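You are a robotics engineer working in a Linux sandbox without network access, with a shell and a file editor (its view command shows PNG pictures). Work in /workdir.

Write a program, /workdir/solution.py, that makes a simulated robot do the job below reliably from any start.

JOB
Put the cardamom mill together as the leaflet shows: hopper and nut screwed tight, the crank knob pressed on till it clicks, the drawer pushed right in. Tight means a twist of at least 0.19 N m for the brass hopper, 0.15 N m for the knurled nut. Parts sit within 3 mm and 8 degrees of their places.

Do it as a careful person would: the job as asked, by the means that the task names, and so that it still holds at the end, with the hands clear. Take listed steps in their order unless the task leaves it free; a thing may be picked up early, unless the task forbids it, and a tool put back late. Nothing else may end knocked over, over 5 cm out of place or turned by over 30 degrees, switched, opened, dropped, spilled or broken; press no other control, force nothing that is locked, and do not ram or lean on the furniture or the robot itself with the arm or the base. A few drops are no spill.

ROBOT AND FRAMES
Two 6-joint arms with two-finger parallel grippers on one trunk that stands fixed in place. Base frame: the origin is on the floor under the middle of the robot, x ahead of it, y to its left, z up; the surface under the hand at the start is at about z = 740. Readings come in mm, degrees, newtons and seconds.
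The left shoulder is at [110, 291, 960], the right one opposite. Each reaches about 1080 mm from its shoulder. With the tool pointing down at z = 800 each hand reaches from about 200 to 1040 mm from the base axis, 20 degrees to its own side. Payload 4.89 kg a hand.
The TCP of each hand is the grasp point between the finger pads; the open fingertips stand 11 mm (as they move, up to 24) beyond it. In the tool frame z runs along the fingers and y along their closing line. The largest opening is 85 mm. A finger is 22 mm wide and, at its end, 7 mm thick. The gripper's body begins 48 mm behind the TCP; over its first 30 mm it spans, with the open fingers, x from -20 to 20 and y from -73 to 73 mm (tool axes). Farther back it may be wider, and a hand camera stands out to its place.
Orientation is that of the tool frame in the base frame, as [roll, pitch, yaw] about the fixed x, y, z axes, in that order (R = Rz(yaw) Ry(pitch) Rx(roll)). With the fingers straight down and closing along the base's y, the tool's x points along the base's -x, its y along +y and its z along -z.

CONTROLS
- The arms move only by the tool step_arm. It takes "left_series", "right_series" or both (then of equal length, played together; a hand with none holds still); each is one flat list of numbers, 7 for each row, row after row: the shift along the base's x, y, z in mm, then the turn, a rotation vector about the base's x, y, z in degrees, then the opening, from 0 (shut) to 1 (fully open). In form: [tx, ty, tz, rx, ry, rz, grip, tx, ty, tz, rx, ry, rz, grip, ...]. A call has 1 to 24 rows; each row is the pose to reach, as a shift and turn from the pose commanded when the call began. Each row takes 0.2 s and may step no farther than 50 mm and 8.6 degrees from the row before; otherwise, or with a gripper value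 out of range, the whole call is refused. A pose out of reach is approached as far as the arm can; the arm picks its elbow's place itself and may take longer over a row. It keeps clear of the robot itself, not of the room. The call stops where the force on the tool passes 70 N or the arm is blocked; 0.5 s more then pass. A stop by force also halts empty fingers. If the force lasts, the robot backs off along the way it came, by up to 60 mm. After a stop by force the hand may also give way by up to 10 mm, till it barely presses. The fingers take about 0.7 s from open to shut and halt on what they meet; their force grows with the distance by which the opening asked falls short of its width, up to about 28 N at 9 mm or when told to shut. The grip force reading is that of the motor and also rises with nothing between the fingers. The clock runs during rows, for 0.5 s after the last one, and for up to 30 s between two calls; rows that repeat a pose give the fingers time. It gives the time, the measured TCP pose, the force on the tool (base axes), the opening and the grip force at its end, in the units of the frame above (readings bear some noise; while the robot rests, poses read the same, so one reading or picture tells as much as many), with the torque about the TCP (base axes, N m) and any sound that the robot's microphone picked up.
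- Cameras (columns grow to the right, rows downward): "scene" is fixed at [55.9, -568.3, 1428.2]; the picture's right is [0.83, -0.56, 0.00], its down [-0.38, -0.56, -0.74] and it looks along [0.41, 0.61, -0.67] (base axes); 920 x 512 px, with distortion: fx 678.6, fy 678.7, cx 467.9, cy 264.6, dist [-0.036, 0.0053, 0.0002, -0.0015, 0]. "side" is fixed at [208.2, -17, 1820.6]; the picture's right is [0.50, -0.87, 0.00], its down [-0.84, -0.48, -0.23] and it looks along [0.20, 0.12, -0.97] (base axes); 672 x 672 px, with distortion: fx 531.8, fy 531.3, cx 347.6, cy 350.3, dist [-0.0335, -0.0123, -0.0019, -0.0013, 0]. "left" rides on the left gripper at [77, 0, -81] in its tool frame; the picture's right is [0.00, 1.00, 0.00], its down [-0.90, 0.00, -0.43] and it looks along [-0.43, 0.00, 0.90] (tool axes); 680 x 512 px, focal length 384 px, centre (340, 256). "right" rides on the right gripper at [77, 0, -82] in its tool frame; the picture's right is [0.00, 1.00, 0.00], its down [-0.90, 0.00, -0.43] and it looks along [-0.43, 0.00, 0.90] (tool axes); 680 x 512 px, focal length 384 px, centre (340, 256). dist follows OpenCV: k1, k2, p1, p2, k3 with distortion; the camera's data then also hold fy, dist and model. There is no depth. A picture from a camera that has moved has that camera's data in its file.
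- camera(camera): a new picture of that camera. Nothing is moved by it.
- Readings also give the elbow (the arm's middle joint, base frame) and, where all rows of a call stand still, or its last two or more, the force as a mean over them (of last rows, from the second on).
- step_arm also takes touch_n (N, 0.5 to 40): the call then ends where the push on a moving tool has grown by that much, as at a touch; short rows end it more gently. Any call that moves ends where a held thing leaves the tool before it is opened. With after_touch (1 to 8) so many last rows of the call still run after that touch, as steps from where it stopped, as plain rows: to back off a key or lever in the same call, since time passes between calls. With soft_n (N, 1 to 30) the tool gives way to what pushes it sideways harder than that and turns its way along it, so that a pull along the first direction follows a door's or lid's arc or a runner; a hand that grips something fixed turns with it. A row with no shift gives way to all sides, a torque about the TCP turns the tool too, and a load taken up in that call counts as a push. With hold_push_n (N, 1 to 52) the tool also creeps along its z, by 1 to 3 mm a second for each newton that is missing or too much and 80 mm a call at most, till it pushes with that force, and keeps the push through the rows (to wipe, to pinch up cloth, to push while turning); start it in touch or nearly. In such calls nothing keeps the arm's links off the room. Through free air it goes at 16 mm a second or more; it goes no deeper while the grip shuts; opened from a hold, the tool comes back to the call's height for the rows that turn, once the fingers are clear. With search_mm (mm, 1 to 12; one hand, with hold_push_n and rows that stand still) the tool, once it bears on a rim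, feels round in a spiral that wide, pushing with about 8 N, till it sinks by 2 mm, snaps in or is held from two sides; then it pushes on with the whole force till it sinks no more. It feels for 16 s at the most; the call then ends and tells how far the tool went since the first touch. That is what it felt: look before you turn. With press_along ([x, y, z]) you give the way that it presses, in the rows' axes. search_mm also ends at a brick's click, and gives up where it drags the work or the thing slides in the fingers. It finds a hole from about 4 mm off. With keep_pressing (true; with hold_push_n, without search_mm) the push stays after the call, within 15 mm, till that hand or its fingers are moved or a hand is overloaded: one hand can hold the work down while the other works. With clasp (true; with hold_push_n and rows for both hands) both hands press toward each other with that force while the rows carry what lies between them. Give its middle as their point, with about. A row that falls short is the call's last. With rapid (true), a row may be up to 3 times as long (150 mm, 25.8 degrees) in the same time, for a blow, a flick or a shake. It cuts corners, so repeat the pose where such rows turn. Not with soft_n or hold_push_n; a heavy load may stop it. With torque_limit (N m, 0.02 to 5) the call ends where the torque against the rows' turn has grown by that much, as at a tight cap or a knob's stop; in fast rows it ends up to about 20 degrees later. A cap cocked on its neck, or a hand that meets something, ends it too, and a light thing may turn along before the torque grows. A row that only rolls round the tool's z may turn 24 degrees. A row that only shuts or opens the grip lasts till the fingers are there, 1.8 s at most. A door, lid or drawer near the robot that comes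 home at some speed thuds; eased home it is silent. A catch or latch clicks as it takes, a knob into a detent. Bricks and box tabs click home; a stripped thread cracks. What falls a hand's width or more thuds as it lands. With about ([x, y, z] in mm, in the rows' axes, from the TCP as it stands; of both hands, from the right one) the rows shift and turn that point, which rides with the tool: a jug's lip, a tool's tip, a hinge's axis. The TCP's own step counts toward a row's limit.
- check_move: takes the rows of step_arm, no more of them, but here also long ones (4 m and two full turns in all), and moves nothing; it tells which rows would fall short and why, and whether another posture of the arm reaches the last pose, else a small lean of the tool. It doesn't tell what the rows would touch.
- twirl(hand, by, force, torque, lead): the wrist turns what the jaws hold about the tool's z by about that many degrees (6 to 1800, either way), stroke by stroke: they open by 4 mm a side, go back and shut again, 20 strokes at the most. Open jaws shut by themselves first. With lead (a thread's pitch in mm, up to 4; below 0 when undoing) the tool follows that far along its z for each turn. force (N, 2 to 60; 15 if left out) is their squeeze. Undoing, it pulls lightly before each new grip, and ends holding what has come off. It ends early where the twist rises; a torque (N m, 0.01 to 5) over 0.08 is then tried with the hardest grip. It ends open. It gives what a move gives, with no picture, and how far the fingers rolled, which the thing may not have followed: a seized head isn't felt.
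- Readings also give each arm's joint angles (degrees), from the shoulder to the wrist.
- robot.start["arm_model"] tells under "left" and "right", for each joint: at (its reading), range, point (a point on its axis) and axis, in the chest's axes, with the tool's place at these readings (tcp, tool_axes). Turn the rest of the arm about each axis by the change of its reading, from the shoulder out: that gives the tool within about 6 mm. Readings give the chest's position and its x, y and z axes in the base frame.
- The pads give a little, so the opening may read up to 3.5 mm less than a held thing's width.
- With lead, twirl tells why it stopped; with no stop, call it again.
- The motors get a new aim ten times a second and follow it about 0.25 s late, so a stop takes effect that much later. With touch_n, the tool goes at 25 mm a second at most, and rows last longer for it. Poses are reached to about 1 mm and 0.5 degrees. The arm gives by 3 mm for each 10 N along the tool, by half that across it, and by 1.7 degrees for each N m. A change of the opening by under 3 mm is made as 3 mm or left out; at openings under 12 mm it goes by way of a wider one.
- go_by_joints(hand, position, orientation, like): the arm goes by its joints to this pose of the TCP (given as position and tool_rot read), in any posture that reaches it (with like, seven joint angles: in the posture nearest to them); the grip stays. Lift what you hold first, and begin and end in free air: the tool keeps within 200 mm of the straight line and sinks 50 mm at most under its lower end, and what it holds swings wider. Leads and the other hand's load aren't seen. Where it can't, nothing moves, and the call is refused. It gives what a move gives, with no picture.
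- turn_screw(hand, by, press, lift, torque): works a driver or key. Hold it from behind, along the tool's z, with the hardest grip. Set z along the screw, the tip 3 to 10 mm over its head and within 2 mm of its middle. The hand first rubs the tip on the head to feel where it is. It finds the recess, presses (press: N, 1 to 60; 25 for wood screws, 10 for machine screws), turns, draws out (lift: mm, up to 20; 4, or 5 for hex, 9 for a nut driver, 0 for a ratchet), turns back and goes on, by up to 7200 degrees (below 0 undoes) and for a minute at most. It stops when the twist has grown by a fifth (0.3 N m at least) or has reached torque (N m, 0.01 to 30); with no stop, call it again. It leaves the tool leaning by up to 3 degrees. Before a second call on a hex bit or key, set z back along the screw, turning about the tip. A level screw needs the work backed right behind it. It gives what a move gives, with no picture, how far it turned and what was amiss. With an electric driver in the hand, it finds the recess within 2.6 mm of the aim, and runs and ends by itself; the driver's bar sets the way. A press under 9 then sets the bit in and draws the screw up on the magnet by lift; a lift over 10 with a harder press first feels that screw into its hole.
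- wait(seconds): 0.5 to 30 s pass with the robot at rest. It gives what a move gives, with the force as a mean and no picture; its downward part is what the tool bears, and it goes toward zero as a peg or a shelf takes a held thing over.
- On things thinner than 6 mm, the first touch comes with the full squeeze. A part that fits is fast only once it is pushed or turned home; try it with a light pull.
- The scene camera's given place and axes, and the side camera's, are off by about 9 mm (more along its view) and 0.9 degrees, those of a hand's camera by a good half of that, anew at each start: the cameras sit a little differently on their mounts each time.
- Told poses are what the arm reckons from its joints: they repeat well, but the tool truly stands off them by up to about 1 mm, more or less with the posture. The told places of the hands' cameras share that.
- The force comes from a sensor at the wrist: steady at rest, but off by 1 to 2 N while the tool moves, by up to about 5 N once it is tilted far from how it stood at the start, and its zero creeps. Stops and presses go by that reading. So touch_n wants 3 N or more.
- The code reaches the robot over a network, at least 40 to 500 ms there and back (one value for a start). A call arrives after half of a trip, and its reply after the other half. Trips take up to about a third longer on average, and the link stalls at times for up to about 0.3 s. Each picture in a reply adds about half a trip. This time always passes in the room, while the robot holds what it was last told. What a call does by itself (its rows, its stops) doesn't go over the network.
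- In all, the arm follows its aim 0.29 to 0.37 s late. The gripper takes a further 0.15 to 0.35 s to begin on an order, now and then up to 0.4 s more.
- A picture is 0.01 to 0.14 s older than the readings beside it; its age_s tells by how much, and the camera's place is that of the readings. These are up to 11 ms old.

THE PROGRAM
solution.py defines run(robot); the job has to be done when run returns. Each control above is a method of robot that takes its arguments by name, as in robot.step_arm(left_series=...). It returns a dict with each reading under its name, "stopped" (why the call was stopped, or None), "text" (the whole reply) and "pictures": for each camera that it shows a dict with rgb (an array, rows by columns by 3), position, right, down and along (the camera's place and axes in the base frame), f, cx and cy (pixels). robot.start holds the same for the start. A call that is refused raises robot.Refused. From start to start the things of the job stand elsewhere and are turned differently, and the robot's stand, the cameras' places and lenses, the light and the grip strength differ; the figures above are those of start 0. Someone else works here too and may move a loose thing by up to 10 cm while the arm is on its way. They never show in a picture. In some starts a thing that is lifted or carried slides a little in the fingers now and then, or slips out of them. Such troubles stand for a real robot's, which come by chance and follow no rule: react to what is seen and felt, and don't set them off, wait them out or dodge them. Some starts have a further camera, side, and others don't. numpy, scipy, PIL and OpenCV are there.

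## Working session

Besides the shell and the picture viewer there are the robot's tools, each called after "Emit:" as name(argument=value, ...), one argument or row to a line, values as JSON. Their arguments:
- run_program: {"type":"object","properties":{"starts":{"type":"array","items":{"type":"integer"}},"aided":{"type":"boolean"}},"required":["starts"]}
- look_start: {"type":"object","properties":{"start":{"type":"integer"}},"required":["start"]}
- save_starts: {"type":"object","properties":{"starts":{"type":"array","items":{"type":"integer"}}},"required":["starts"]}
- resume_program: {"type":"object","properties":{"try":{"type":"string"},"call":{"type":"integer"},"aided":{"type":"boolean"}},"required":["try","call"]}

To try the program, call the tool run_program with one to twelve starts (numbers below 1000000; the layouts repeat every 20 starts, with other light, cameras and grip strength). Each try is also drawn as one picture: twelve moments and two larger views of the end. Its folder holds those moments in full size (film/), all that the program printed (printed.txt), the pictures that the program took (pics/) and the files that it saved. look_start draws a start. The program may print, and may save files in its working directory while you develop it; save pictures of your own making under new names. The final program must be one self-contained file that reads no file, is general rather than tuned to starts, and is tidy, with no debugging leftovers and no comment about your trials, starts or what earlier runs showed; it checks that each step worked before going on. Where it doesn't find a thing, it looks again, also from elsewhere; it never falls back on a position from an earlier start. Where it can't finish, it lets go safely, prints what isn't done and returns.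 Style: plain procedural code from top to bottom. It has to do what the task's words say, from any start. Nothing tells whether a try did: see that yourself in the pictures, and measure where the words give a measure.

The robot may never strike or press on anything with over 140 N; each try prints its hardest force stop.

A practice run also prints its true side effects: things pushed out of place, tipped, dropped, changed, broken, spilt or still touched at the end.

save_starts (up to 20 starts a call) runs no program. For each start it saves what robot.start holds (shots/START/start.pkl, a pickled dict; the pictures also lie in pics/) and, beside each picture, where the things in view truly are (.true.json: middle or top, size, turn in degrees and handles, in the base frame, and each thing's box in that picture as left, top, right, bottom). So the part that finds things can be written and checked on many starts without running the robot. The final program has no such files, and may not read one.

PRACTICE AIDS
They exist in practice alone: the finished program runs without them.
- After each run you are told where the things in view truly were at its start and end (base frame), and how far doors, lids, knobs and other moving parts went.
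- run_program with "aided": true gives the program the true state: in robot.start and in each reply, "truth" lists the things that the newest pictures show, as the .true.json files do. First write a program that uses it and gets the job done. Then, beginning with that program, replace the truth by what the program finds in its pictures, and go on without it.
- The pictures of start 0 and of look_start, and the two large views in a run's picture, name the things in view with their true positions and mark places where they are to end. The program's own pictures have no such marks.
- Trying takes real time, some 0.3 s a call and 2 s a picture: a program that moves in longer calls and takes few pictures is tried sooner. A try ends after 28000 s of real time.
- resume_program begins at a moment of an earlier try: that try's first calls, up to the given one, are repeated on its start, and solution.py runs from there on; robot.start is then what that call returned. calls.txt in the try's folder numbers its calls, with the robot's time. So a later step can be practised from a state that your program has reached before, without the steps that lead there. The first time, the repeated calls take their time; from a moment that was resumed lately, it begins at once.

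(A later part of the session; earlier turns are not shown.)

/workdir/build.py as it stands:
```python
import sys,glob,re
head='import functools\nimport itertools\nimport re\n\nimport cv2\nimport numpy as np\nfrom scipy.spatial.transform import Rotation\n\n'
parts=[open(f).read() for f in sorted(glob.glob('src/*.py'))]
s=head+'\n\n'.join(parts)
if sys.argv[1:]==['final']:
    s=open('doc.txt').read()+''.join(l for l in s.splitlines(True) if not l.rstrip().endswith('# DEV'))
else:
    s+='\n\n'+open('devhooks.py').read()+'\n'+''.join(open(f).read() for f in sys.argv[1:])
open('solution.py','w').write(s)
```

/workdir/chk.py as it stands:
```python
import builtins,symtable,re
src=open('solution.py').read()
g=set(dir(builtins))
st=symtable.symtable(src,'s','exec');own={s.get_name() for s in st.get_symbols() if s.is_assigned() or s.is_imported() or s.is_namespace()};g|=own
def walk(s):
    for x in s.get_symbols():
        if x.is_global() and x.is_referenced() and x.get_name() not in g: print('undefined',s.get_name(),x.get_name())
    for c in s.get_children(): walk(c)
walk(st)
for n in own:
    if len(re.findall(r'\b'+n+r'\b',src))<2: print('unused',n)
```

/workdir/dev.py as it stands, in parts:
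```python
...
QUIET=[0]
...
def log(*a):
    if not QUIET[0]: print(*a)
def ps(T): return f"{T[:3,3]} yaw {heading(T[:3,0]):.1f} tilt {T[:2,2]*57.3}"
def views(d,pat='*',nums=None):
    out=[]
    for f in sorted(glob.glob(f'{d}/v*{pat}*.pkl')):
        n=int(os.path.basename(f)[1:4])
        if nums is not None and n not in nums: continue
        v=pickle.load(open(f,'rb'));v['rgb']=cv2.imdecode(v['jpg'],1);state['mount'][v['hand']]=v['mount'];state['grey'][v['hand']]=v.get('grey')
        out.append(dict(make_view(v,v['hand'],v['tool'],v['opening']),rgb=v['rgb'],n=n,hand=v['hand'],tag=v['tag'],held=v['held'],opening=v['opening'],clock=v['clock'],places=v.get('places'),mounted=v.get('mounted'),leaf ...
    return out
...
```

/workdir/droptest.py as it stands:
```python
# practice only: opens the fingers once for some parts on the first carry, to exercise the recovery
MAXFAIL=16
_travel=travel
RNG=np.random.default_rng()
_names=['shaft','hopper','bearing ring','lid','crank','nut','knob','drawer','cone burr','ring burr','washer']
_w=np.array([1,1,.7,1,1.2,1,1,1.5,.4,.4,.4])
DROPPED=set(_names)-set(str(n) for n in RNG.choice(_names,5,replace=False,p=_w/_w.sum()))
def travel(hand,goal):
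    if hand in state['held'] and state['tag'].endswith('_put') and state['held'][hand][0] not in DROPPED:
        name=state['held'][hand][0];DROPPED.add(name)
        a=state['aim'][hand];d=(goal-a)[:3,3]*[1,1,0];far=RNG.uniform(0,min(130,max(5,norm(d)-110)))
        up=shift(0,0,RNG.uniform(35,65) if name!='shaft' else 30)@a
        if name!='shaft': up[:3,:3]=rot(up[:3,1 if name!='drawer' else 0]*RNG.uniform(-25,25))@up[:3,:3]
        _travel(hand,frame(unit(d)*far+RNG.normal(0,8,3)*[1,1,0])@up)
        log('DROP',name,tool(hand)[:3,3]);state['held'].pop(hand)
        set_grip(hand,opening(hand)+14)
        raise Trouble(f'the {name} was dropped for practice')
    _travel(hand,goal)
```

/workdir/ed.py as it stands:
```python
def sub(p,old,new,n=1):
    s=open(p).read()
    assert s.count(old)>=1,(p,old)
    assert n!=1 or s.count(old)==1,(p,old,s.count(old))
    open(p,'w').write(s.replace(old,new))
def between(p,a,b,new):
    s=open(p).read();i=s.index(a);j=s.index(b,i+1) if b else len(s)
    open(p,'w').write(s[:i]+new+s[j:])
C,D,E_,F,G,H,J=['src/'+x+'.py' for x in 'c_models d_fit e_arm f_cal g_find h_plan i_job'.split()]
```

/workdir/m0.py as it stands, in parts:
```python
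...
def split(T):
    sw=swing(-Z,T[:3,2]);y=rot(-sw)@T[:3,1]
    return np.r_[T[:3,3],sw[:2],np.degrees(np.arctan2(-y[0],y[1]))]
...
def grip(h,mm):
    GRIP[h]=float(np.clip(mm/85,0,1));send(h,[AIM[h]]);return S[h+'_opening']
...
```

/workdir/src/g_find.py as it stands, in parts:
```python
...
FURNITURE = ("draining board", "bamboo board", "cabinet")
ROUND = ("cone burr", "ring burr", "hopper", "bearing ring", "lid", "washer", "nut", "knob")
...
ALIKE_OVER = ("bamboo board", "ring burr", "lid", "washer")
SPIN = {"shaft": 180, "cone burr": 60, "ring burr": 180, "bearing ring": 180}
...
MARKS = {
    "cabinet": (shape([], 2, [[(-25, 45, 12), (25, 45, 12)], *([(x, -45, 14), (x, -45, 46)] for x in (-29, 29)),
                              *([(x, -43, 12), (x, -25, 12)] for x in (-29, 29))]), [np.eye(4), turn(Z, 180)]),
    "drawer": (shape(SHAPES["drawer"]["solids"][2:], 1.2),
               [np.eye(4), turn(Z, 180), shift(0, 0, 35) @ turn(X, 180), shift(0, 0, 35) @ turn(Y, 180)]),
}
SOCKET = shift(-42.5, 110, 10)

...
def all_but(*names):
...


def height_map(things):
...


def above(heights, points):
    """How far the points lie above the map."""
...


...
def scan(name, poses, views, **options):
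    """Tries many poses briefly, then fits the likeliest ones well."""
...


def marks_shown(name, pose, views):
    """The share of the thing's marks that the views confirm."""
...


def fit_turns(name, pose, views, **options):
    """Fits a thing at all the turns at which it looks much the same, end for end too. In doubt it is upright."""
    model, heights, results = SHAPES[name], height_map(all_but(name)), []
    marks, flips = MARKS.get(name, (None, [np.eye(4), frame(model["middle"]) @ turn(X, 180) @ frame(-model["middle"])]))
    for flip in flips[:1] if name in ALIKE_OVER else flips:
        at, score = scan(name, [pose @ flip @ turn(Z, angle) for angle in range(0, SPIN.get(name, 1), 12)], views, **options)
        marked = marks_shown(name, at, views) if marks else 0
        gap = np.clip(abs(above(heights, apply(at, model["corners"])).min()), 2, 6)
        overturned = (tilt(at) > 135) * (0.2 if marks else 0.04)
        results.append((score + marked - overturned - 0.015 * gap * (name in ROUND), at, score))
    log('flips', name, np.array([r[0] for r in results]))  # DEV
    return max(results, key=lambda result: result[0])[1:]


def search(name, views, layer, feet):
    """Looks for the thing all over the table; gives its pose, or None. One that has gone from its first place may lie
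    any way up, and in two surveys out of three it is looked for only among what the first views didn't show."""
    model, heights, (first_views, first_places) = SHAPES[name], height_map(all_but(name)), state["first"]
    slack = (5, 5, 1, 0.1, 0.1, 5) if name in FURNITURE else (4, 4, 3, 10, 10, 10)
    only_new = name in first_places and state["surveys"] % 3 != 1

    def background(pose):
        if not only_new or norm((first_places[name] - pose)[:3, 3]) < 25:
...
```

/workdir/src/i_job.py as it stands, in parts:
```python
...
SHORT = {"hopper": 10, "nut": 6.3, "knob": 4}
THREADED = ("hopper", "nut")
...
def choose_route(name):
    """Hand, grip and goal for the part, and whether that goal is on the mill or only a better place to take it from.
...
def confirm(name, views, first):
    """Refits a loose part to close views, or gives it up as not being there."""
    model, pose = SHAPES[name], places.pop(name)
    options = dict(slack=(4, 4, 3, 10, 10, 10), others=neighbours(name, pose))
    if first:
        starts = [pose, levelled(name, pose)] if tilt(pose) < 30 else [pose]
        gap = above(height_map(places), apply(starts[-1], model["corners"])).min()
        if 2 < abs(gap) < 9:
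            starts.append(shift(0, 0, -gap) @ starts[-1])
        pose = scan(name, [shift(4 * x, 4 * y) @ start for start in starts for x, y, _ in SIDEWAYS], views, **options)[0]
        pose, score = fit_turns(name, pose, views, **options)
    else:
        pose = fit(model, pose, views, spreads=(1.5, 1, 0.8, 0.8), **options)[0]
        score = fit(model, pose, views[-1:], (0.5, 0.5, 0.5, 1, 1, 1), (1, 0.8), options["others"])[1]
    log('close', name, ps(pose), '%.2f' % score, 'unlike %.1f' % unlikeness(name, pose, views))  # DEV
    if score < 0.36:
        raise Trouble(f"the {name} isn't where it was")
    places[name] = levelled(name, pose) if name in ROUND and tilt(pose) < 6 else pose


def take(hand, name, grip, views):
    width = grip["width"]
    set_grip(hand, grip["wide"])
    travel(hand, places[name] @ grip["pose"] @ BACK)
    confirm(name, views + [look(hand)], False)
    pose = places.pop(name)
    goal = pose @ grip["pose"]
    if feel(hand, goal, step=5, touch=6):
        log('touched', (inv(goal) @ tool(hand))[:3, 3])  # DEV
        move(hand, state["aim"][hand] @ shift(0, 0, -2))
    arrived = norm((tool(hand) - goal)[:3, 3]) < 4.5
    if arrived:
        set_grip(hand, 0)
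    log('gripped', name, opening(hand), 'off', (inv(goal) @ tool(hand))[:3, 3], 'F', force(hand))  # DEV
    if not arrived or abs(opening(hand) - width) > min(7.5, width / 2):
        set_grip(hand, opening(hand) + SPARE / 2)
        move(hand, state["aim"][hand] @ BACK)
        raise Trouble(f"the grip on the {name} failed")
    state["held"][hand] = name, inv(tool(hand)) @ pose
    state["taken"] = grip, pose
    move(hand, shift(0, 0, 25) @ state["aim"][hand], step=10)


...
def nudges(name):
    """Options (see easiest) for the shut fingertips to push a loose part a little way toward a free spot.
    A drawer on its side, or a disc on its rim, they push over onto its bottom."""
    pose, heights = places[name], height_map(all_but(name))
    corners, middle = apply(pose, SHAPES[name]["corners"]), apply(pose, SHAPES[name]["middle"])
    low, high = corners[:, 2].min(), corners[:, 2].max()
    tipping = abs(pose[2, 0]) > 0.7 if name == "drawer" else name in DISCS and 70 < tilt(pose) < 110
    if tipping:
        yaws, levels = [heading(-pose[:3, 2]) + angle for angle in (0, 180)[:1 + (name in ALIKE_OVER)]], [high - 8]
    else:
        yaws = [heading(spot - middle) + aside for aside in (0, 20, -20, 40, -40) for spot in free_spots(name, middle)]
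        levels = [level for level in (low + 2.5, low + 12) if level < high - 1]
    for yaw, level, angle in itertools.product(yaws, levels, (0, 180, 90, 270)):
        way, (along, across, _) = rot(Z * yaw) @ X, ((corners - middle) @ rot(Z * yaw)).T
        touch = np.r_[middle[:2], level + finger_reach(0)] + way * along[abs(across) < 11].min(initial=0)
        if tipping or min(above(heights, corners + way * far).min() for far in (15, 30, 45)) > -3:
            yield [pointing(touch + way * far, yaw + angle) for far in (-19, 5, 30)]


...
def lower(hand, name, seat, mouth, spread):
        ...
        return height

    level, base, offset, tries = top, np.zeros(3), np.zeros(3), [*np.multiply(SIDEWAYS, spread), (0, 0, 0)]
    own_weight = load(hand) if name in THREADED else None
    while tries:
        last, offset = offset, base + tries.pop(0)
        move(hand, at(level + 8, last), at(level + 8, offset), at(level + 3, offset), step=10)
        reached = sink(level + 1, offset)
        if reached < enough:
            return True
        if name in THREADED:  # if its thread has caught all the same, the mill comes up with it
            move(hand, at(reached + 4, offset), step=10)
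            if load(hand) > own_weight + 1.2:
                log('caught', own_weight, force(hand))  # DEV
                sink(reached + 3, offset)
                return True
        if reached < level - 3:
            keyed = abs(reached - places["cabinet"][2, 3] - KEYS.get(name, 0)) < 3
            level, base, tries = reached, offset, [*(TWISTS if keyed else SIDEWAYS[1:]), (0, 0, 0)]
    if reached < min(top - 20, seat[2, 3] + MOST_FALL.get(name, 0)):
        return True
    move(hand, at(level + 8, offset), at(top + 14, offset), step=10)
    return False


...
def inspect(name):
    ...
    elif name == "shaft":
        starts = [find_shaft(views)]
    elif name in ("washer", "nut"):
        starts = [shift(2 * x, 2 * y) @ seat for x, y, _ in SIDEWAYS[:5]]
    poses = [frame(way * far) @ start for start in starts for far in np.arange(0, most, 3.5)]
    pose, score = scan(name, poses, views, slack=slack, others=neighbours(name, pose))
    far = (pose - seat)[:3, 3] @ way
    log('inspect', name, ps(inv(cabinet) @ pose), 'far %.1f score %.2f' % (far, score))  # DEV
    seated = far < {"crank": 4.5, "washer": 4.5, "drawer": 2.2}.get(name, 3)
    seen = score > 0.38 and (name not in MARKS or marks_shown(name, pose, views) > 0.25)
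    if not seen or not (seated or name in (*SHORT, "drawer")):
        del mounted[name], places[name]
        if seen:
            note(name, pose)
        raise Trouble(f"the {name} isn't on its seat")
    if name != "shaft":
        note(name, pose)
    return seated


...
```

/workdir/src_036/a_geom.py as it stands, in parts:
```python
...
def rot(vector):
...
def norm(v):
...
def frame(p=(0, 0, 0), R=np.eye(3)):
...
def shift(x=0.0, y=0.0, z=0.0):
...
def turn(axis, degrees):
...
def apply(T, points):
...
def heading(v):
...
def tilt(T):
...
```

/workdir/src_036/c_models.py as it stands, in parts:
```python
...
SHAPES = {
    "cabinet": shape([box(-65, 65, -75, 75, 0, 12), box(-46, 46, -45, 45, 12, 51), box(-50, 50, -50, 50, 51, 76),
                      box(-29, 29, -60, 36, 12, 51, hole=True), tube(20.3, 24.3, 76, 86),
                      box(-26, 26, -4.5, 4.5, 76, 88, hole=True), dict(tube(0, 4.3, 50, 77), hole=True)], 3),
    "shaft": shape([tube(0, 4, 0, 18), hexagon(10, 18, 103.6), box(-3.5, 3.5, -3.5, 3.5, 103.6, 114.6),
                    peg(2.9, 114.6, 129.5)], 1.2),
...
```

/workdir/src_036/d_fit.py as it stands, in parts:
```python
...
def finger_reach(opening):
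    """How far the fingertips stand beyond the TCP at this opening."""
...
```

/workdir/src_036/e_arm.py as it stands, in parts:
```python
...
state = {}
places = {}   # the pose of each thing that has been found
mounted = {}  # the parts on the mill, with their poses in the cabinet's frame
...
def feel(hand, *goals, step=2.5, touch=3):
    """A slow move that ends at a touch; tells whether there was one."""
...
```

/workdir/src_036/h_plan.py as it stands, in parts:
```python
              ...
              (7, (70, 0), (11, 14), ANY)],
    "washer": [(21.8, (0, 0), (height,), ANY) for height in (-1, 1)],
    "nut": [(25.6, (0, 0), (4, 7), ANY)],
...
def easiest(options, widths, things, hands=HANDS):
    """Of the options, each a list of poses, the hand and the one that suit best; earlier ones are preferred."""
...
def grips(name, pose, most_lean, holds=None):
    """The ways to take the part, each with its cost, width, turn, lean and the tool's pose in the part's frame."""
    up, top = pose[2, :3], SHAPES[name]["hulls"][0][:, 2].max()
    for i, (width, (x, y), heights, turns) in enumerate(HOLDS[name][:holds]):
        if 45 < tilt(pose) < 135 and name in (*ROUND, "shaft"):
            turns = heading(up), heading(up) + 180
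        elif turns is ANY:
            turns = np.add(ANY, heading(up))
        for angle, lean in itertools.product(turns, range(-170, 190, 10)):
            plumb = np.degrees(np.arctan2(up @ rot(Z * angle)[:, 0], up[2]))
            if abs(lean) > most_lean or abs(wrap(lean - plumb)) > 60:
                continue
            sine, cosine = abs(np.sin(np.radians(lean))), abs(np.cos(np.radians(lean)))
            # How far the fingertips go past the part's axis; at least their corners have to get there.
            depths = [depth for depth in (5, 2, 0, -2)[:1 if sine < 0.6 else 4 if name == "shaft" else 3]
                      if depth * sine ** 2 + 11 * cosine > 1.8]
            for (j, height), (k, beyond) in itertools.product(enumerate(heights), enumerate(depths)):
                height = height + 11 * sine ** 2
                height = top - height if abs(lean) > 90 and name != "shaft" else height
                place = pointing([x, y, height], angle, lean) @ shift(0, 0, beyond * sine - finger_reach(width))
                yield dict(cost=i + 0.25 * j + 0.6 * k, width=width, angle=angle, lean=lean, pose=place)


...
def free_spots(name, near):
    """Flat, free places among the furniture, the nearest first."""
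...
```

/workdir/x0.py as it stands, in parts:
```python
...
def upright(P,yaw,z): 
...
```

```bash
cd /workdir && cp -r src src_038 && cat > p54.py <<'E'
from ed import *
between(G,'def fit_turns(','def search(','''def gap_under(name, pose):
    """How far the thing would surely float over what it lies on; below 0, how far it would be sunk into it."""
    heights, corners = height_map(all_but(name)), apply(pose, SHAPES[name]["corners"])
    least, most = (above(change(heights, np.ones((5, 5))), corners).min() for change in (cv2.dilate, cv2.erode))
    return float(np.clip(0, least, most))


def fit_turns(name, pose, views, **options):
    """Fits a thing at all the turns at which it looks much the same, end for end too. In doubt it is upright."""
    model, results = SHAPES[name], []
    marks, flips = MARKS.get(name, (None, [np.eye(4), frame(model["middle"]) @ turn(X, 180) @ frame(-model["middle"])]))
    for flip in flips[:1] if name in ALIKE_OVER else flips:
        poses = [pose @ flip @ turn(Z, angle) for angle in range(0, SPIN.get(name, 1), 12)]
        if name in ROUND:
            poses += [shift(0, 0, -gap_under(name, poses[0])) @ at for at in poses]
        at, score = scan(name, poses, views, **options)
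        marked = marks_shown(name, at, views) if marks else 0
        unsupported = 0.05 * np.clip(abs(gap_under(name, at)) - 2, 0, 3) * (name in ROUND)
        overturned = (tilt(at) > 135) * (0.2 if marks else 0.04)
        results.append((score + marked - overturned - unsupported, at, score))
    log('flips', name, np.array([r[0] for r in results]))  # DEV
    return max(results, key=lambda result: result[0])[1:]


''')
sub(J,'''        gap = above(height_map(places), apply(starts[-1], model["corners"])).min()
''','''        gap = gap_under(name, starts[-1])
''')
sub(J,'''    seated = far < {"crank": 4.5, "washer": 4.5, "drawer": 2.2}.get(name, 3)
    seen = score > 0.38 and (name not in MARKS or marks_shown(name, pose, views) > 0.25)
    if not seen or not (seated or name in (*SHORT, "drawer")):
''','''    seated = far < {"crank": 4.5, "washer": 4.5, "drawer": 2.2}.get(name, 3)
    seen = score > 0.38 and (name not in MARKS or marks_shown(name, pose, views) > 0.25)
    upside_down = name in THREADED and name not in state["fast"] and far < -2
    if not seen or upside_down or not (seated or name in (*SHORT, "drawer")):
''')
sub(J,'''    goal = pose @ grip["pose"]
    if feel(hand, goal, step=5, touch=6):''','''    goal = pose @ grip["pose"]
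    if name == "washer":  # it is so thin that the fingertips have to go right down to what it lies on
        goal = goal @ shift(0, 0, max(0, grip["pose"][2, 3] + 1 - finger_reach(width)))
    if feel(hand, goal, step=5, touch=6):''')
sub(H,'for height in (-1, 1)]','for height in (-1, 2.5)]')
sub(H,'''            for (j, height), (k, beyond) in itertools.product(enumerate(heights), enumerate(depths)):
''','''            asides = (0, 5, -5) if lean == 0 and name in ROUND else (0,)
            for (j, height), (k, beyond), aside in itertools.product(enumerate(heights), enumerate(depths), asides):
''')
sub(H,'''shift(0, 0, beyond * sine - finger_reach(width))
                yield dict(cost=i + 0.25 * j + 0.6 * k, width=width, angle=angle, lean=lean, pose=place)''','''shift(aside, 0, beyond * sine - finger_reach(width))
                yield dict(cost=i + 0.25 * j + 0.6 * (k + abs(aside)), width=width, angle=angle, lean=lean, pose=place)''')
sub(J,'''        yaws = [heading(spot - middle) + aside for aside in (0, 20, -20, 40, -40) for spot in free_spots(name, middle)]
''','''        yaws = [heading(spot - middle) + aside for aside in (0, 20, -20, 40, -40) for spot in free_spots(name, middle)]
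        yaws += [heading(places[thing][:3, 0]) + side for thing in FURNITURE if thing in places for side in range(0, 360, 90)]
''')
E
python3 p54.py && python3 build.py && python3 chk.py; cat > t39.py <<'E'
"""t39.py dir name viewnum x y z tx ty : route and nudges for a part lying so"""
from dev import *
import sys
def setup(d,n):
    v=views(d,nums=[n])[0];places.clear();places.update(v['places']);mounted.clear();mounted.update(v['mounted']);SHAPES['leaflet']=v['leaflet']
    state['breadth']=max([600]+[abs(places[name][1,3])+390 for name in FURNITURE if name in places])
for d,name,n,p,t in [(228,'washer',122,[443.8,-28.4,740.26],[-.45,-.11]),(225,'washer',134,[445.03,-212.06,749.17],[-3.2,-.08]),(225,'washer',161,[538.33,-155.41,739.7],[3.22,-1.27]),
   (225,'washer',175,[503.13,-154.42,738.93],[0,0]),(225,'washer',202,[467.38,-155.02,739.43],[1.12,-1.99]),(227,'washer',106,[448.89,-115.43,738.95],[0,0]),
   (220,'nut',113,[487.3,14.1,755],None),(229,'nut',125,[611.7,-118.7,754.5],None),(222,'nut',128,[503.5,-68.8,755],None)]:
    setup(f'runs/038_start{d}',n)
    pose=frame(p,rot([-t[1],t[0],0]) if t else rot(X*180));places[name]=pose
    t0=time.time();r=choose_route(name)
    print(d,name,'route',r and (r[0],r[3],r[1]['cost'],r[1]['lean'],r[1]['wide']),'%.0fs'%(time.time()-t0),end=' ')
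    o=list(nudges(name));h,ps_=easiest(o,[0],all_but(name)) if o else (None,None)
    print('nudge',len(o),h,h and (ps_[-1]-ps_[0])[:3,3])
E
python3 t39.py
```

```text
unused os
unused json
unused run
228 washer route ('right', True, 4.0, 0, 37.8) 0s nudge 92 None None
225 washer route ('right', True, 1.0, 0, 37.8) 0s nudge 148 right [ 15.97 -46.32   0.  ]
225 washer route ('right', True, 1.0, 0, 37.8) 0s nudge 76 right [-48.99   1.01   0.  ]
225 washer route ('right', True, 1.0, 0, 37.8) 0s nudge 108 right [44.13 21.3   0.  ]
225 washer route ('right', True, 1.0, 0, 37.8) 0s nudge 112 right [-46.21  16.31   0.  ]
227 washer route ('right', True, 1.0, 0, 37.8) 0s nudge 152 right [48.85  3.84  0.  ]
220 nut route ('right', False, 0.25, -130, 41.6) 14s nudge 192 right [-48.99  -1.02   0.  ]
229 nut route ('right', False, 0.25, 150, 41.6) 16s nudge 128 right [-48.74   5.03   0.  ]
222 nut route ('right', False, 0.25, -140, 41.6) 16s nudge 48 right [-48.8   -4.38   0.  ]
```

```bash
cd /workdir && cat > t40.py <<'E'
"""regression of confirm on recorded close views: t40.py dirs"""
from dev import *
import sys
QUIET[0]=1
tot=0
for d in sys.argv[1:]:
    L=open(d+'/log.txt').read().splitlines()
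    for a,b in zip(L,L[1:]):
        m=re.match(r'\[\d+ v(\d+) c\d+\] flips (\D+) \[(.*)\]',a);c=re.match(r'.*\] close (\D+) \[(.*?)\] yaw (\S+) tilt \[(.*?)\] (\S+)',b)
        if not(m and c) or m[2] not in ROUND or m[2] in ALIKE_OVER: continue
        n,name=int(m[1]),m[2];V=[v for v in views(d,nums=[n-1,n]) if v['tag'].endswith('pick')]
        v=V[-1];places.clear();places.update(v['places']);mounted.clear();mounted.update(v['mounted']);SHAPES['leaflet']=v['leaflet']
        old=np.array(c[2].split(),float);tot+=1
        try: confirm(name,V,True);new=places[name]
        except Trouble as e: print(d,n,name,'LOST; was',c[5],flush=True);continue
        if norm(new[:3,3]-old)>2.5: print(d,n,name,'old',old,c[4],c[5],'new',ps(new),'%.0f'%tilt(new),flush=True)
print(tot,'cases')
E
export OMP_NUM_THREADS=1 OPENBLAS_NUM_THREADS=1; (timeout 570 python3 t40.py runs/038_* runs/036_start18* > /tmp/a.txt 2>&1 & timeout 570 python3 t40.py runs/037_* runs/036_start19* > /tmp/b.txt 2>&1; wait); cat /tmp/a.txt /tmp/b.txt
```

```text
runs/038_start220 115 nut old [487.58  13.89 735.13] -1.06 -0.55 0.60 new [487.87  14.5  754.98] yaw -171.1 tilt [-1.71 -2.82] 177
runs/038_start220 118 nut old [488.29  -2.99 734.76] 0.1  0.12 0.54 new [488.56  -1.91 754.62] yaw -134.7 tilt [-1.19 -3.8 ] 176
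runs/038_start222 130 nut old [502.47 -68.99 734.89]  4.52 -1.9  0.50 new [504.12 -69.65 754.69] yaw -162.1 tilt [-4.96  2.05] 175
runs/038_start222 144 nut old [502.52 -69.33 734.67]  4.34 -0.46 0.52 new [504.1  -69.45 754.46] yaw 178.4 tilt [-4.64  0.49] 175
runs/038_start222 170 nut old [503.71 -69.83 736.11] -0.89 -1.32 0.43 new [503.36 -69.54 755.26] yaw -176.7 tilt [ 1.21 -2.25] 177
runs/038_start224 127 nut old [ 392.55 -174.65  769.97] -21.17 -16.41 0.56 new [ 384.72 -180.52  752.53] yaw 167.6 tilt [24.54 17.45] 32
runs/038_start229 127 nut old [ 610.82 -119.28  734.08] 1.75 3.44 0.54 new [ 611.5  -118.12  754.04] yaw 10.6 tilt [-2.22 -2.98] 176
111 cases
100 cases
```

```bash
cd /workdir && cat > p55.py <<'E'
from ed import *
sub(G,'''        poses = [pose @ flip @ turn(Z, angle) for angle in range(0, SPIN.get(name, 1), 12)]
        if name in ROUND:
            poses += [shift(0, 0, -gap_under(name, poses[0])) @ at for at in poses]
''','''        poses = [pose @ flip @ turn(Z, angle) @ shift(0, 0, along) for angle in range(0, SPIN.get(name, 1), 12)
                 for along in ((0, -5, 5) if name in ROUND else (0,))]
''')
sub(G,'''(0.2 if marks else 0.04)''','''DOUBT_OVERTURNED.get(name, 0.04)''')
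sub(G,'''    """Fits a thing at all the turns at which it looks much the same, end for end too. In doubt it is upright."""''',
'''    """Fits a thing at all the turns at which it looks much the same, end for end too."""''')
sub(G,'''SOCKET = shift''','''# How much better a thing has to fit upside down than upright to count as overturned. An overturned nut shows
# all the edges of an upright one, and its neck's as well.
DOUBT_OVERTURNED = {"drawer": 0.2, "nut": -0.08}
SOCKET = shift''')
E
python3 p55.py; cat > t41.py <<'E'
"""flip margins of the nut in close views"""
from dev import *
import sys
QUIET[0]=1
last=[None]
def log(*a):
    if a[0]=='flips': last[0]=a[2]
import dev; dev.log=log
for d in sys.argv[1:]:
    L=open(d+'/log.txt').read().splitlines()
    for a,b in zip(L,L[1:]):
        m=re.match(r'\[\d+ v(\d+) c\d+\] flips (\D+) \[(.*)\]',a);c=re.match(r'.*\] close (\D+) \[(.*?)\] yaw (\S+) tilt \[(.*?)\] (\S+)',b)
        if not(m and c) or m[2]!='nut': continue
        n,name=int(m[1]),m[2];V=[v for v in views(d,nums=[n-1,n]) if v['tag'].endswith('pick')]
        v=V[-1];places.clear();places.update(v['places']);mounted.clear();mounted.update(v['mounted']);SHAPES['leaflet']=v['leaflet']
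        old=np.array(c[2].split(),float)
        try: confirm(name,V,True);new=places[name]
        except Trouble as e: print(d,n,name,'LOST; was',c[5],flush=True);continue
        print(d[5:],n,m[3],'->',last[0],'tilt %.0f'%tilt(new),'CHANGED' if norm(new[:3,3]-old)>2.5 else '',flush=True)
E
export OMP_NUM_THREADS=1 OPENBLAS_NUM_THREADS=1; (timeout 570 python3 t41.py runs/038_* runs/036_start18* > /tmp/a.txt 2>&1 & timeout 570 python3 t41.py runs/037_* runs/036_start19* runs/035_* runs/034_* runs/032_start148 > /tmp/b.txt 2>&1; wait); cat /tmp/a.txt; awk '{print}' /tmp/b.txt | cut -c1-80
```

```text
038_start220 100 0.61 0.21 -> [0.64 0.34] tilt 0 
038_start220 115 0.53 0.16 -> [0.45 0.61] tilt 177 CHANGED
038_start220 118 0.47 0.17 -> [0.39 0.57] tilt 176 CHANGED
038_start221 154 0.7  0.34 -> [0.73 0.39] tilt 0 
runs/038_start221 169 nut LOST; was 0.40
038_start221 184 0.44 0.34 -> [0.59 0.59] tilt 36 CHANGED
038_start221 187 0.67 0.25 -> [0.7  0.42] tilt 92 
038_start221 202 0.55 0.22 -> [0.58 0.44] tilt 90 
038_start221 205 0.62 0.3  -> [0.65 0.38] tilt 0 
038_start222 115 0.56 0.18 -> [0.59 0.31] tilt 0 
038_start222 130 0.42 0.39 -> [0.35 0.54] tilt 175 CHANGED
038_start222 144 0.43 0.4  -> [0.37 0.55] tilt 175 CHANGED
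038_start222 170 0.37 0.14 -> [0.33 0.53] tilt 177 CHANGED
038_start222 185 0.37 0.26 -> [0.52 0.28] tilt 176 
038_start222 188 0.48 0.21 -> [0.51 0.4 ] tilt 92 
038_start222 191 0.52 0.26 -> [0.58 0.34] tilt 0 
038_start223 118 0.62 0.3  -> [0.66 0.5 ] tilt 0 
038_start224 112 0.64 0.31 -> [0.68 0.36] tilt 0 
038_start224 127 0.48 0.49 -> [0.56 0.64] tilt 152 
038_start224 130 0.7  0.28 -> [0.73 0.44] tilt 91 
038_start224 133 0.66 0.35 -> [0.69 0.4 ] tilt 0 
038_start225 222 0.55 0.24 -> [0.58 0.35] tilt 0 
038_start225 237 0.59 0.29 -> [0.62 0.38] tilt 0 
038_start226 115 0.63 0.29 -> [0.66 0.4 ] tilt 0 
038_start226 130 0.67 0.45 -> [0.7  0.66] tilt 62 
038_start226 133 0.59 0.29 -> [0.62 0.37] tilt 0 
038_start227 126 0.61 0.3  -> [0.64 0.35] tilt 0 
038_start227 141 0.6 0.2 -> [0.64 0.34] tilt 0 
038_start229 112 0.58 0.2  -> [0.61 0.39] tilt 0 
038_start229 127 0.45 0.41 -> [0.39 0.57] tilt 176 CHANGED
036_start183 70 0.58 0.3  -> [0.61 0.47] tilt 0 
036_start184 100 0.61 0.25 -> [0.64 0.39] tilt 0 
036_start187 67 0.59 0.29 -> [0.62 0.36] tilt 0 
036_start188 70 0.65 0.34 -> [0.69 0.4 ] tilt 0 
037_start182 85 0.56 0.3  -> [0.59 0.37] tilt 0 
037_start196 67 0.59 0.3  -> [0.62 0.37] tilt 0 
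037_start200 67 0.58 0.28 -> [0.63 0.33] tilt 0 
037_start201 82 0.6  0.19 -> [0.63 0.34] tilt 0 
037_start203 70 0.53 0.29 -> [0.58 0.47] tilt 0 
037_start205 82 0.55 0.28 -> [0.59 0.33] tilt 0 
037_start206 112 0.61 0.32 -> [0.65 0.38] tilt 0 
037_start209 67 0.61 0.22 -> [0.65 0.39] tilt 0 
037_start211 67 0.64 0.33 -> [0.67 0.39] tilt 0 
037_start212 67 0.6  0.31 -> [0.63 0.36] tilt 0 
037_start218 85 0.61 0.32 -> [0.64 0.37] tilt 0 
037_start219 67 0.68 0.22 -> [0.72 0.41] tilt 0 
036_start190 67 0.61 0.31 -> [0.64 0.37] tilt 0 
036_start193 81 0.62 0.29 -> [0.67 0.36] tilt 0 
036_start194 70 0.57 0.28 -> [0.6  0.36] tilt 0 
036_start195 67 0.6 0.3 -> [0.63 0.37] tilt 0 
036_start197 82 0.61 0.33 -> [0.65 0.38] tilt 0 
036_start199 82 0.63 0.2  -> [0.66 0.41] tilt 0 
035_start175 64 0.6  0.28 -> [0.63 0.34] tilt 0 
035_start180 64 0.68 0.34 -> [0.71 0.39] tilt 0 
035_start181 64 0.58 0.3  -> [0.62 0.38] tilt 0 
035_start185 64 0.58 0.21 -> [0.61 0.32] tilt 0 
035_start186 64 0.63 0.31 -> [0.66 0.38] tilt 0 
035_start189 94 0.61 0.29 -> [0.64 0.34] tilt 0 
035_start191 64 0.67 0.35 -> [0.7 0.4] tilt 0 
035_start191 79 0.64 0.32 -> [0.67 0.37] tilt 0 
035_start192 64 0.6  0.28 -> [0.63 0.34] tilt 0 
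035_start198 97 0.59 0.27 -> [0.63 0.36] tilt 0 
034_start160 64 0.63 0.3  -> [0.66 0.35] tilt 0 
034_start162 73 0.62 0.32 -> [0.65 0.37] tilt 0 
034_start163 67 0.6  0.32 -> [0.64 0.49] tilt 0 
034_start164 79 0.61 0.3  -> [0.64 0.35] tilt 0 
034_start168 88 0.66 0.33 -> [0.7  0.39] tilt 0 
034_start170 64 0.6  0.24 -> [0.63 0.36] tilt 0 
034_start173 79 0.63 0.31 -> [0.66 0.36] tilt 0 
034_start175 64 0.65 0.33 -> [0.68 0.38] tilt 0 
runs/034_start175 81 nut LOST; was 0.29
runs/034_start175 119 nut LOST; was 0.27
runs/034_start175 133 nut LOST; was 0.26
runs/034_start175 159 nut LOST; was 0.28
runs/034_start175 173 nut LOST; was 0.28
runs/034_start175 199 nut LOST; was 0.26
034_start177 127 0.61 0.3  -> [0.64 0.37] tilt 0 
034_start179 94 0.69 0.21 -> [0.72 0.5 ] tilt 0 
032_start148 150 0.59 0.3  -> [0.62 0.38] tilt 0 
032_start148 165 0.42 0.35 -> [0.57 0.41] tilt 175 
032_start148 168 0.56 0.22 -> [0.59 0.43] tilt 91 
```

```bash
cd /workdir && cat > p56.py <<'E'
from ed import *
sub(J,'''        if reached < enough:
            return True
''','''        too_deep = name == "nut" and reached < goal - 3  # as it goes when it is upside down
        if reached < enough and not too_deep:
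            return True
''')
sub(J,'''        if reached < level - 3:
            keyed''','''        if too_deep:
            break
        if reached < level - 3:
            keyed''')
E
python3 p56.py; grep -h "peck nut" runs/03[3-8]_*/log.txt | sed 's/.* z \([0-9.]*\) goal.*/\1/' | sort -n | awk '{printf "%s ",$1}'; echo; export OMP_NUM_THREADS=1 OPENBLAS_NUM_THREADS=1; (timeout 570 python3 t40.py runs/038_* runs/036_start18* > /tmp/a.txt 2>&1 & timeout 570 python3 t40.py runs/037_* runs/036_start19* > /tmp/b.txt 2>&1; wait); cat /tmp/a.txt /tmp/b.txt | cut -c1-150; cat t5.py
```

```text
177.3 177.9 181.4 181.6 181.8 181.8 181.8 181.9 181.9 181.9 182.0 182.0 182.0 182.1 182.1 182.1 182.1 182.1 182.1 182.2 182.2 182.2 182.3 182.3 182.3 182.4 182.4 182.4 182.4 182.4 182.4 182.4 182.4 182.4 182.5 182.5 182.6 182.6 182.6 182.6 182.6 182.6 182.6 182.7 182.7 182.7 182.7 182.7 182.8 182.8 182.8 182.8 182.8 182.9 182.9 183.0 183.4 183.6 183.6 185.9 186.0 186.1 186.1 186.1 186.2 186.2 186.2 186.2 186.2 186.2 186.3 186.3 186.3 186.4 186.4 186.4 186.5 186.5 186.6 187.6 
runs/038_start220 115 nut old [487.58  13.89 735.13] -1.06 -0.55 0.60 new [487.85  14.51 754.99] yaw -172.6 tilt [-1.63 -2.92] 177
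runs/038_start220 118 nut old [488.29  -2.99 734.76] 0.1  0.12 0.54 new [488.56  -1.91 754.62] yaw -133.5 tilt [-1.2  -3.83] 176
runs/038_start221 169 nut LOST; was 0.40
runs/038_start221 184 nut old [ 384.06 -147.27  768.89] -5.8  34.19 0.51 new [ 382.16 -135.48  752.95] yaw -51.1 tilt [  5.06 -33.39] 36
runs/038_start222 130 nut old [502.47 -68.99 734.89]  4.52 -1.9  0.50 new [504.12 -69.65 754.69] yaw -162.1 tilt [-4.96  2.05] 175
runs/038_start222 144 nut old [502.52 -69.33 734.67]  4.34 -0.46 0.52 new [504.13 -69.46 754.57] yaw 174.7 tilt [-4.74  0.35] 175
runs/038_start222 170 nut old [503.71 -69.83 736.11] -0.89 -1.32 0.43 new [503.35 -69.54 755.27] yaw -177.0 tilt [ 1.24 -2.23] 177
runs/038_start229 127 nut old [ 610.82 -119.28  734.08] 1.75 3.44 0.54 new [ 611.52 -118.1   754.  ] yaw 19.0 tilt [-2.19 -2.91] 176
111 cases
100 cases
from dev import *
import sys
QUIET[0]=1
for i in map(int,sys.argv[1:]):
    t0=time.time();places.clear();V=views(glob.glob(f'runs/02[45]_start{100+i}')[0]);T=truth(i)
    for h in HANDS: calibrate(h,[v for v in V if v['hand']==h])
    layer=edge_layers(V,[]);out=f'{i}:'
    for n in LOOKS:
        if n in HOLDS and 'leaflet' not in places: find_leaflet(room_points(V))
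        p=search(n,V,layer,(740,) if n in FURNITURE else (740,750,758))
        if n=='shaft':
            S=places['draining board']@SOCKET;out+=f" shaftcol {colour(n,S,seeing(V,S,SHAPES[n]))}"
        if p is None: out+=f' NO {n}';continue
        places[n]=p
        t=T.get(NAMES[n])
        if t:
            d=apply(places[n],SHAPES[n]['middle'])-t['centre'];e=abs(tilt(places[n])-t['tilt']);y=wrap(heading(places[n][:3,0])-t['yaw'],{'drawer':360,'crank':360,'cabinet':360}.get(n,180))
            if norm(d)>2.5 or e>8 or (abs(y)>5 and n in('drawer','crank','ring burr',*FURNITURE)): out+=f' [{n} {d.round(1)} t{e:.0f} y{y:.0f}]'
    print(out,'%.0fs'%(time.time()-t0),flush=True)
    pickle.dump((dict(places),SHAPES.get('leaflet'),state['mount'],state['grey']),open(f'places{i}.pkl','wb'))
```

```bash
cd /workdir && sed -i 's/reached < goal - 3  # as it goes/reached < goal - 2.3  # as it goes/' src/i_job.py && export OMP_NUM_THREADS=1 OPENBLAS_NUM_THREADS=1; (python3 t5.py 0 1 2 3 4 5 6 7 8 9 > /tmp/a.txt 2>&1 & python3 t5.py 10 11 12 13 14 15 16 17 18 19 > /tmp/b.txt 2>&1; wait); cat /tmp/a.txt /tmp/b.txt | sed 's/shaftcol \[[^]]*\]//' | cut -c1-200
```

```text
0:  45s
1:  45s
2:  55s
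3:  52s
4:  45s
5:  42s
6:  44s
7:  44s
8:  43s
9:  47s
10:  42s
11:  45s
12:  53s
13:  51s
14:  40s
15:  43s
16:  42s
17: [crank [ 1.  -1.2 -2.4] t1 y-1]  44s
18:  44s
19:  52s
```

```bash
cd /workdir && python3 - <<'E'
import glob,re,numpy as np
for d in sorted(glob.glob('runs/03[2-8]_*')):
    L=open(d+'/log.txt').read().splitlines();cab=None
    for i,l in enumerate(L):
        m=re.search(r'\] cabinet \[(.*?)\]',l)
        if m: cab=np.array(m[1].split(),float)
        m=re.search(r'TROUBLE .* the (\D+) slipped out',l)
        if m:
            n=m[1];row=re.search(r'row (\d+)',L[i-1])
            a=[re.search(r'\] close %s \[(.*?)\]'%n,x) for x in L[:i]];a=np.array([x for x in a if x][-1][1].split(),float)
            b=[re.search(r'\] search %s \[(.*?)\]'%n,x) for x in L[i:]];b=[x for x in b if x]
            b=np.array(b[0][1].split(),float) if b else a*np.nan
            print(d[5:],n,'row',row and row[1],'thud' in L[i-1],'moved %.0f'%np.linalg.norm((a-b)[:2]),'from cab %.0f -> %.0f'%(np.linalg.norm((a-cab)[:2]),np.linalg.norm((b-cab)[:2])),'z %.0f'%b[2])
E
```

```text
032_start148 shaft row None False moved 67 from cab 182 -> 246 z 744
032_start148 nut row 4 False moved 36 from cab 284 -> 313 z 765
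032_start148 nut row 5 False moved 9 from cab 313 -> 306 z 749
033_start149 knob row 4 False moved 6 from cab 340 -> 339 z 751
033_start149 knob row 4 False moved 3 from cab 338 -> 341 z 751
034_start168 crank row 11 False moved 133 from cab 308 -> 179 z 761
034_start175 nut row 13 True moved 106 from cab 183 -> 80 z 755
034_start177 hopper row 5 False moved 40 from cab 360 -> 400 z 770
034_start177 crank row 5 False moved 1 from cab 351 -> 351 z 739
034_start177 crank row 15 True moved 336 from cab 350 -> 144 z 740
034_start179 crank row 4 False moved 3 from cab 363 -> 363 z 740
034_start179 crank row 5 False moved 1 from cab 363 -> 363 z 740
035_start175 drawer row 5 False moved 28 from cab 327 -> 355 z 750
035_start189 hopper row 5 False moved 0 from cab 285 -> 285 z 750
035_start191 nut row 5 False moved 1 from cab 196 -> 197 z 750
035_start198 hopper row 5 False moved 1 from cab 296 -> 296 z 750
035_start198 hopper row 5 False moved 27 from cab 295 -> 320 z 750
036_start184 crank row 12 False moved 82 from cab 302 -> 232 z 760
036_start184 knob row 24 False moved 55 from cab 304 -> 251 z 761
036_start199 bearing ring row 5 False moved 117 from cab 275 -> 254 z 740
037_start205 lid row 5 False moved 1 from cab 344 -> 343 z 749
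037_start205 drawer row 7 False moved 96 from cab 254 -> 168 z 768
037_start206 shaft row 4 False moved 1 from cab 132 -> 132 z 751
037_start206 lid row 14 True moved 295 from cab 435 -> 146 z 740
037_start209 knob row 4 False moved 6 from cab 339 -> 341 z 751
037_start209 knob row 4 False moved 6 from cab 341 -> 342 z 750
037_start209 knob row 4 False moved 6 from cab 342 -> 343 z 750
037_start218 lid row 5 False moved 27 from cab 346 -> 372 z 739
037_start219 drawer row 6 False moved 108 from cab 240 -> 154 z 766
038_start221 crank row 15 False moved 104 from cab 219 -> 116 z 743
038_start221 nut row 5 False moved 30 from cab 200 -> 212 z 748
038_start221 nut row 5 True moved 24 from cab 231 -> 239 z 762
038_start225 washer row 4 False moved 0 from cab 195 -> 195 z 749
038_start225 washer row 11 True moved 110 from cab 195 -> 117 z 740
038_start225 washer row 5 False moved 0 from cab 134 -> 134 z 739
```

```bash
cd /workdir && python3 - <<'E'
s=open('droptest.py').read()
s=s.replace("""DROPPED=set(_names)-set(str(n) for n in RNG.choice(_names,5,replace=False,p=_w/_w.sum()))""","""_w=np.array([1.3,1,1,.7,1.5,0,1,0,.6,.6,0])
DROPPED=set(_names)-{'nut','washer','drawer'}-set(str(n) for n in RNG.choice(_names,3,replace=False,p=_w/_w.sum()))""").replace('MAXFAIL=16','MAXFAIL=18').replace('min(130,max(5,norm(d)-110))','min(200,max(5,norm(d)-100))')
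open('droptest.py','w').write(s)
E
python3 build.py && python3 chk.py; python3 build.py droptest.py
```

```text
unused run
unused os
unused json
```

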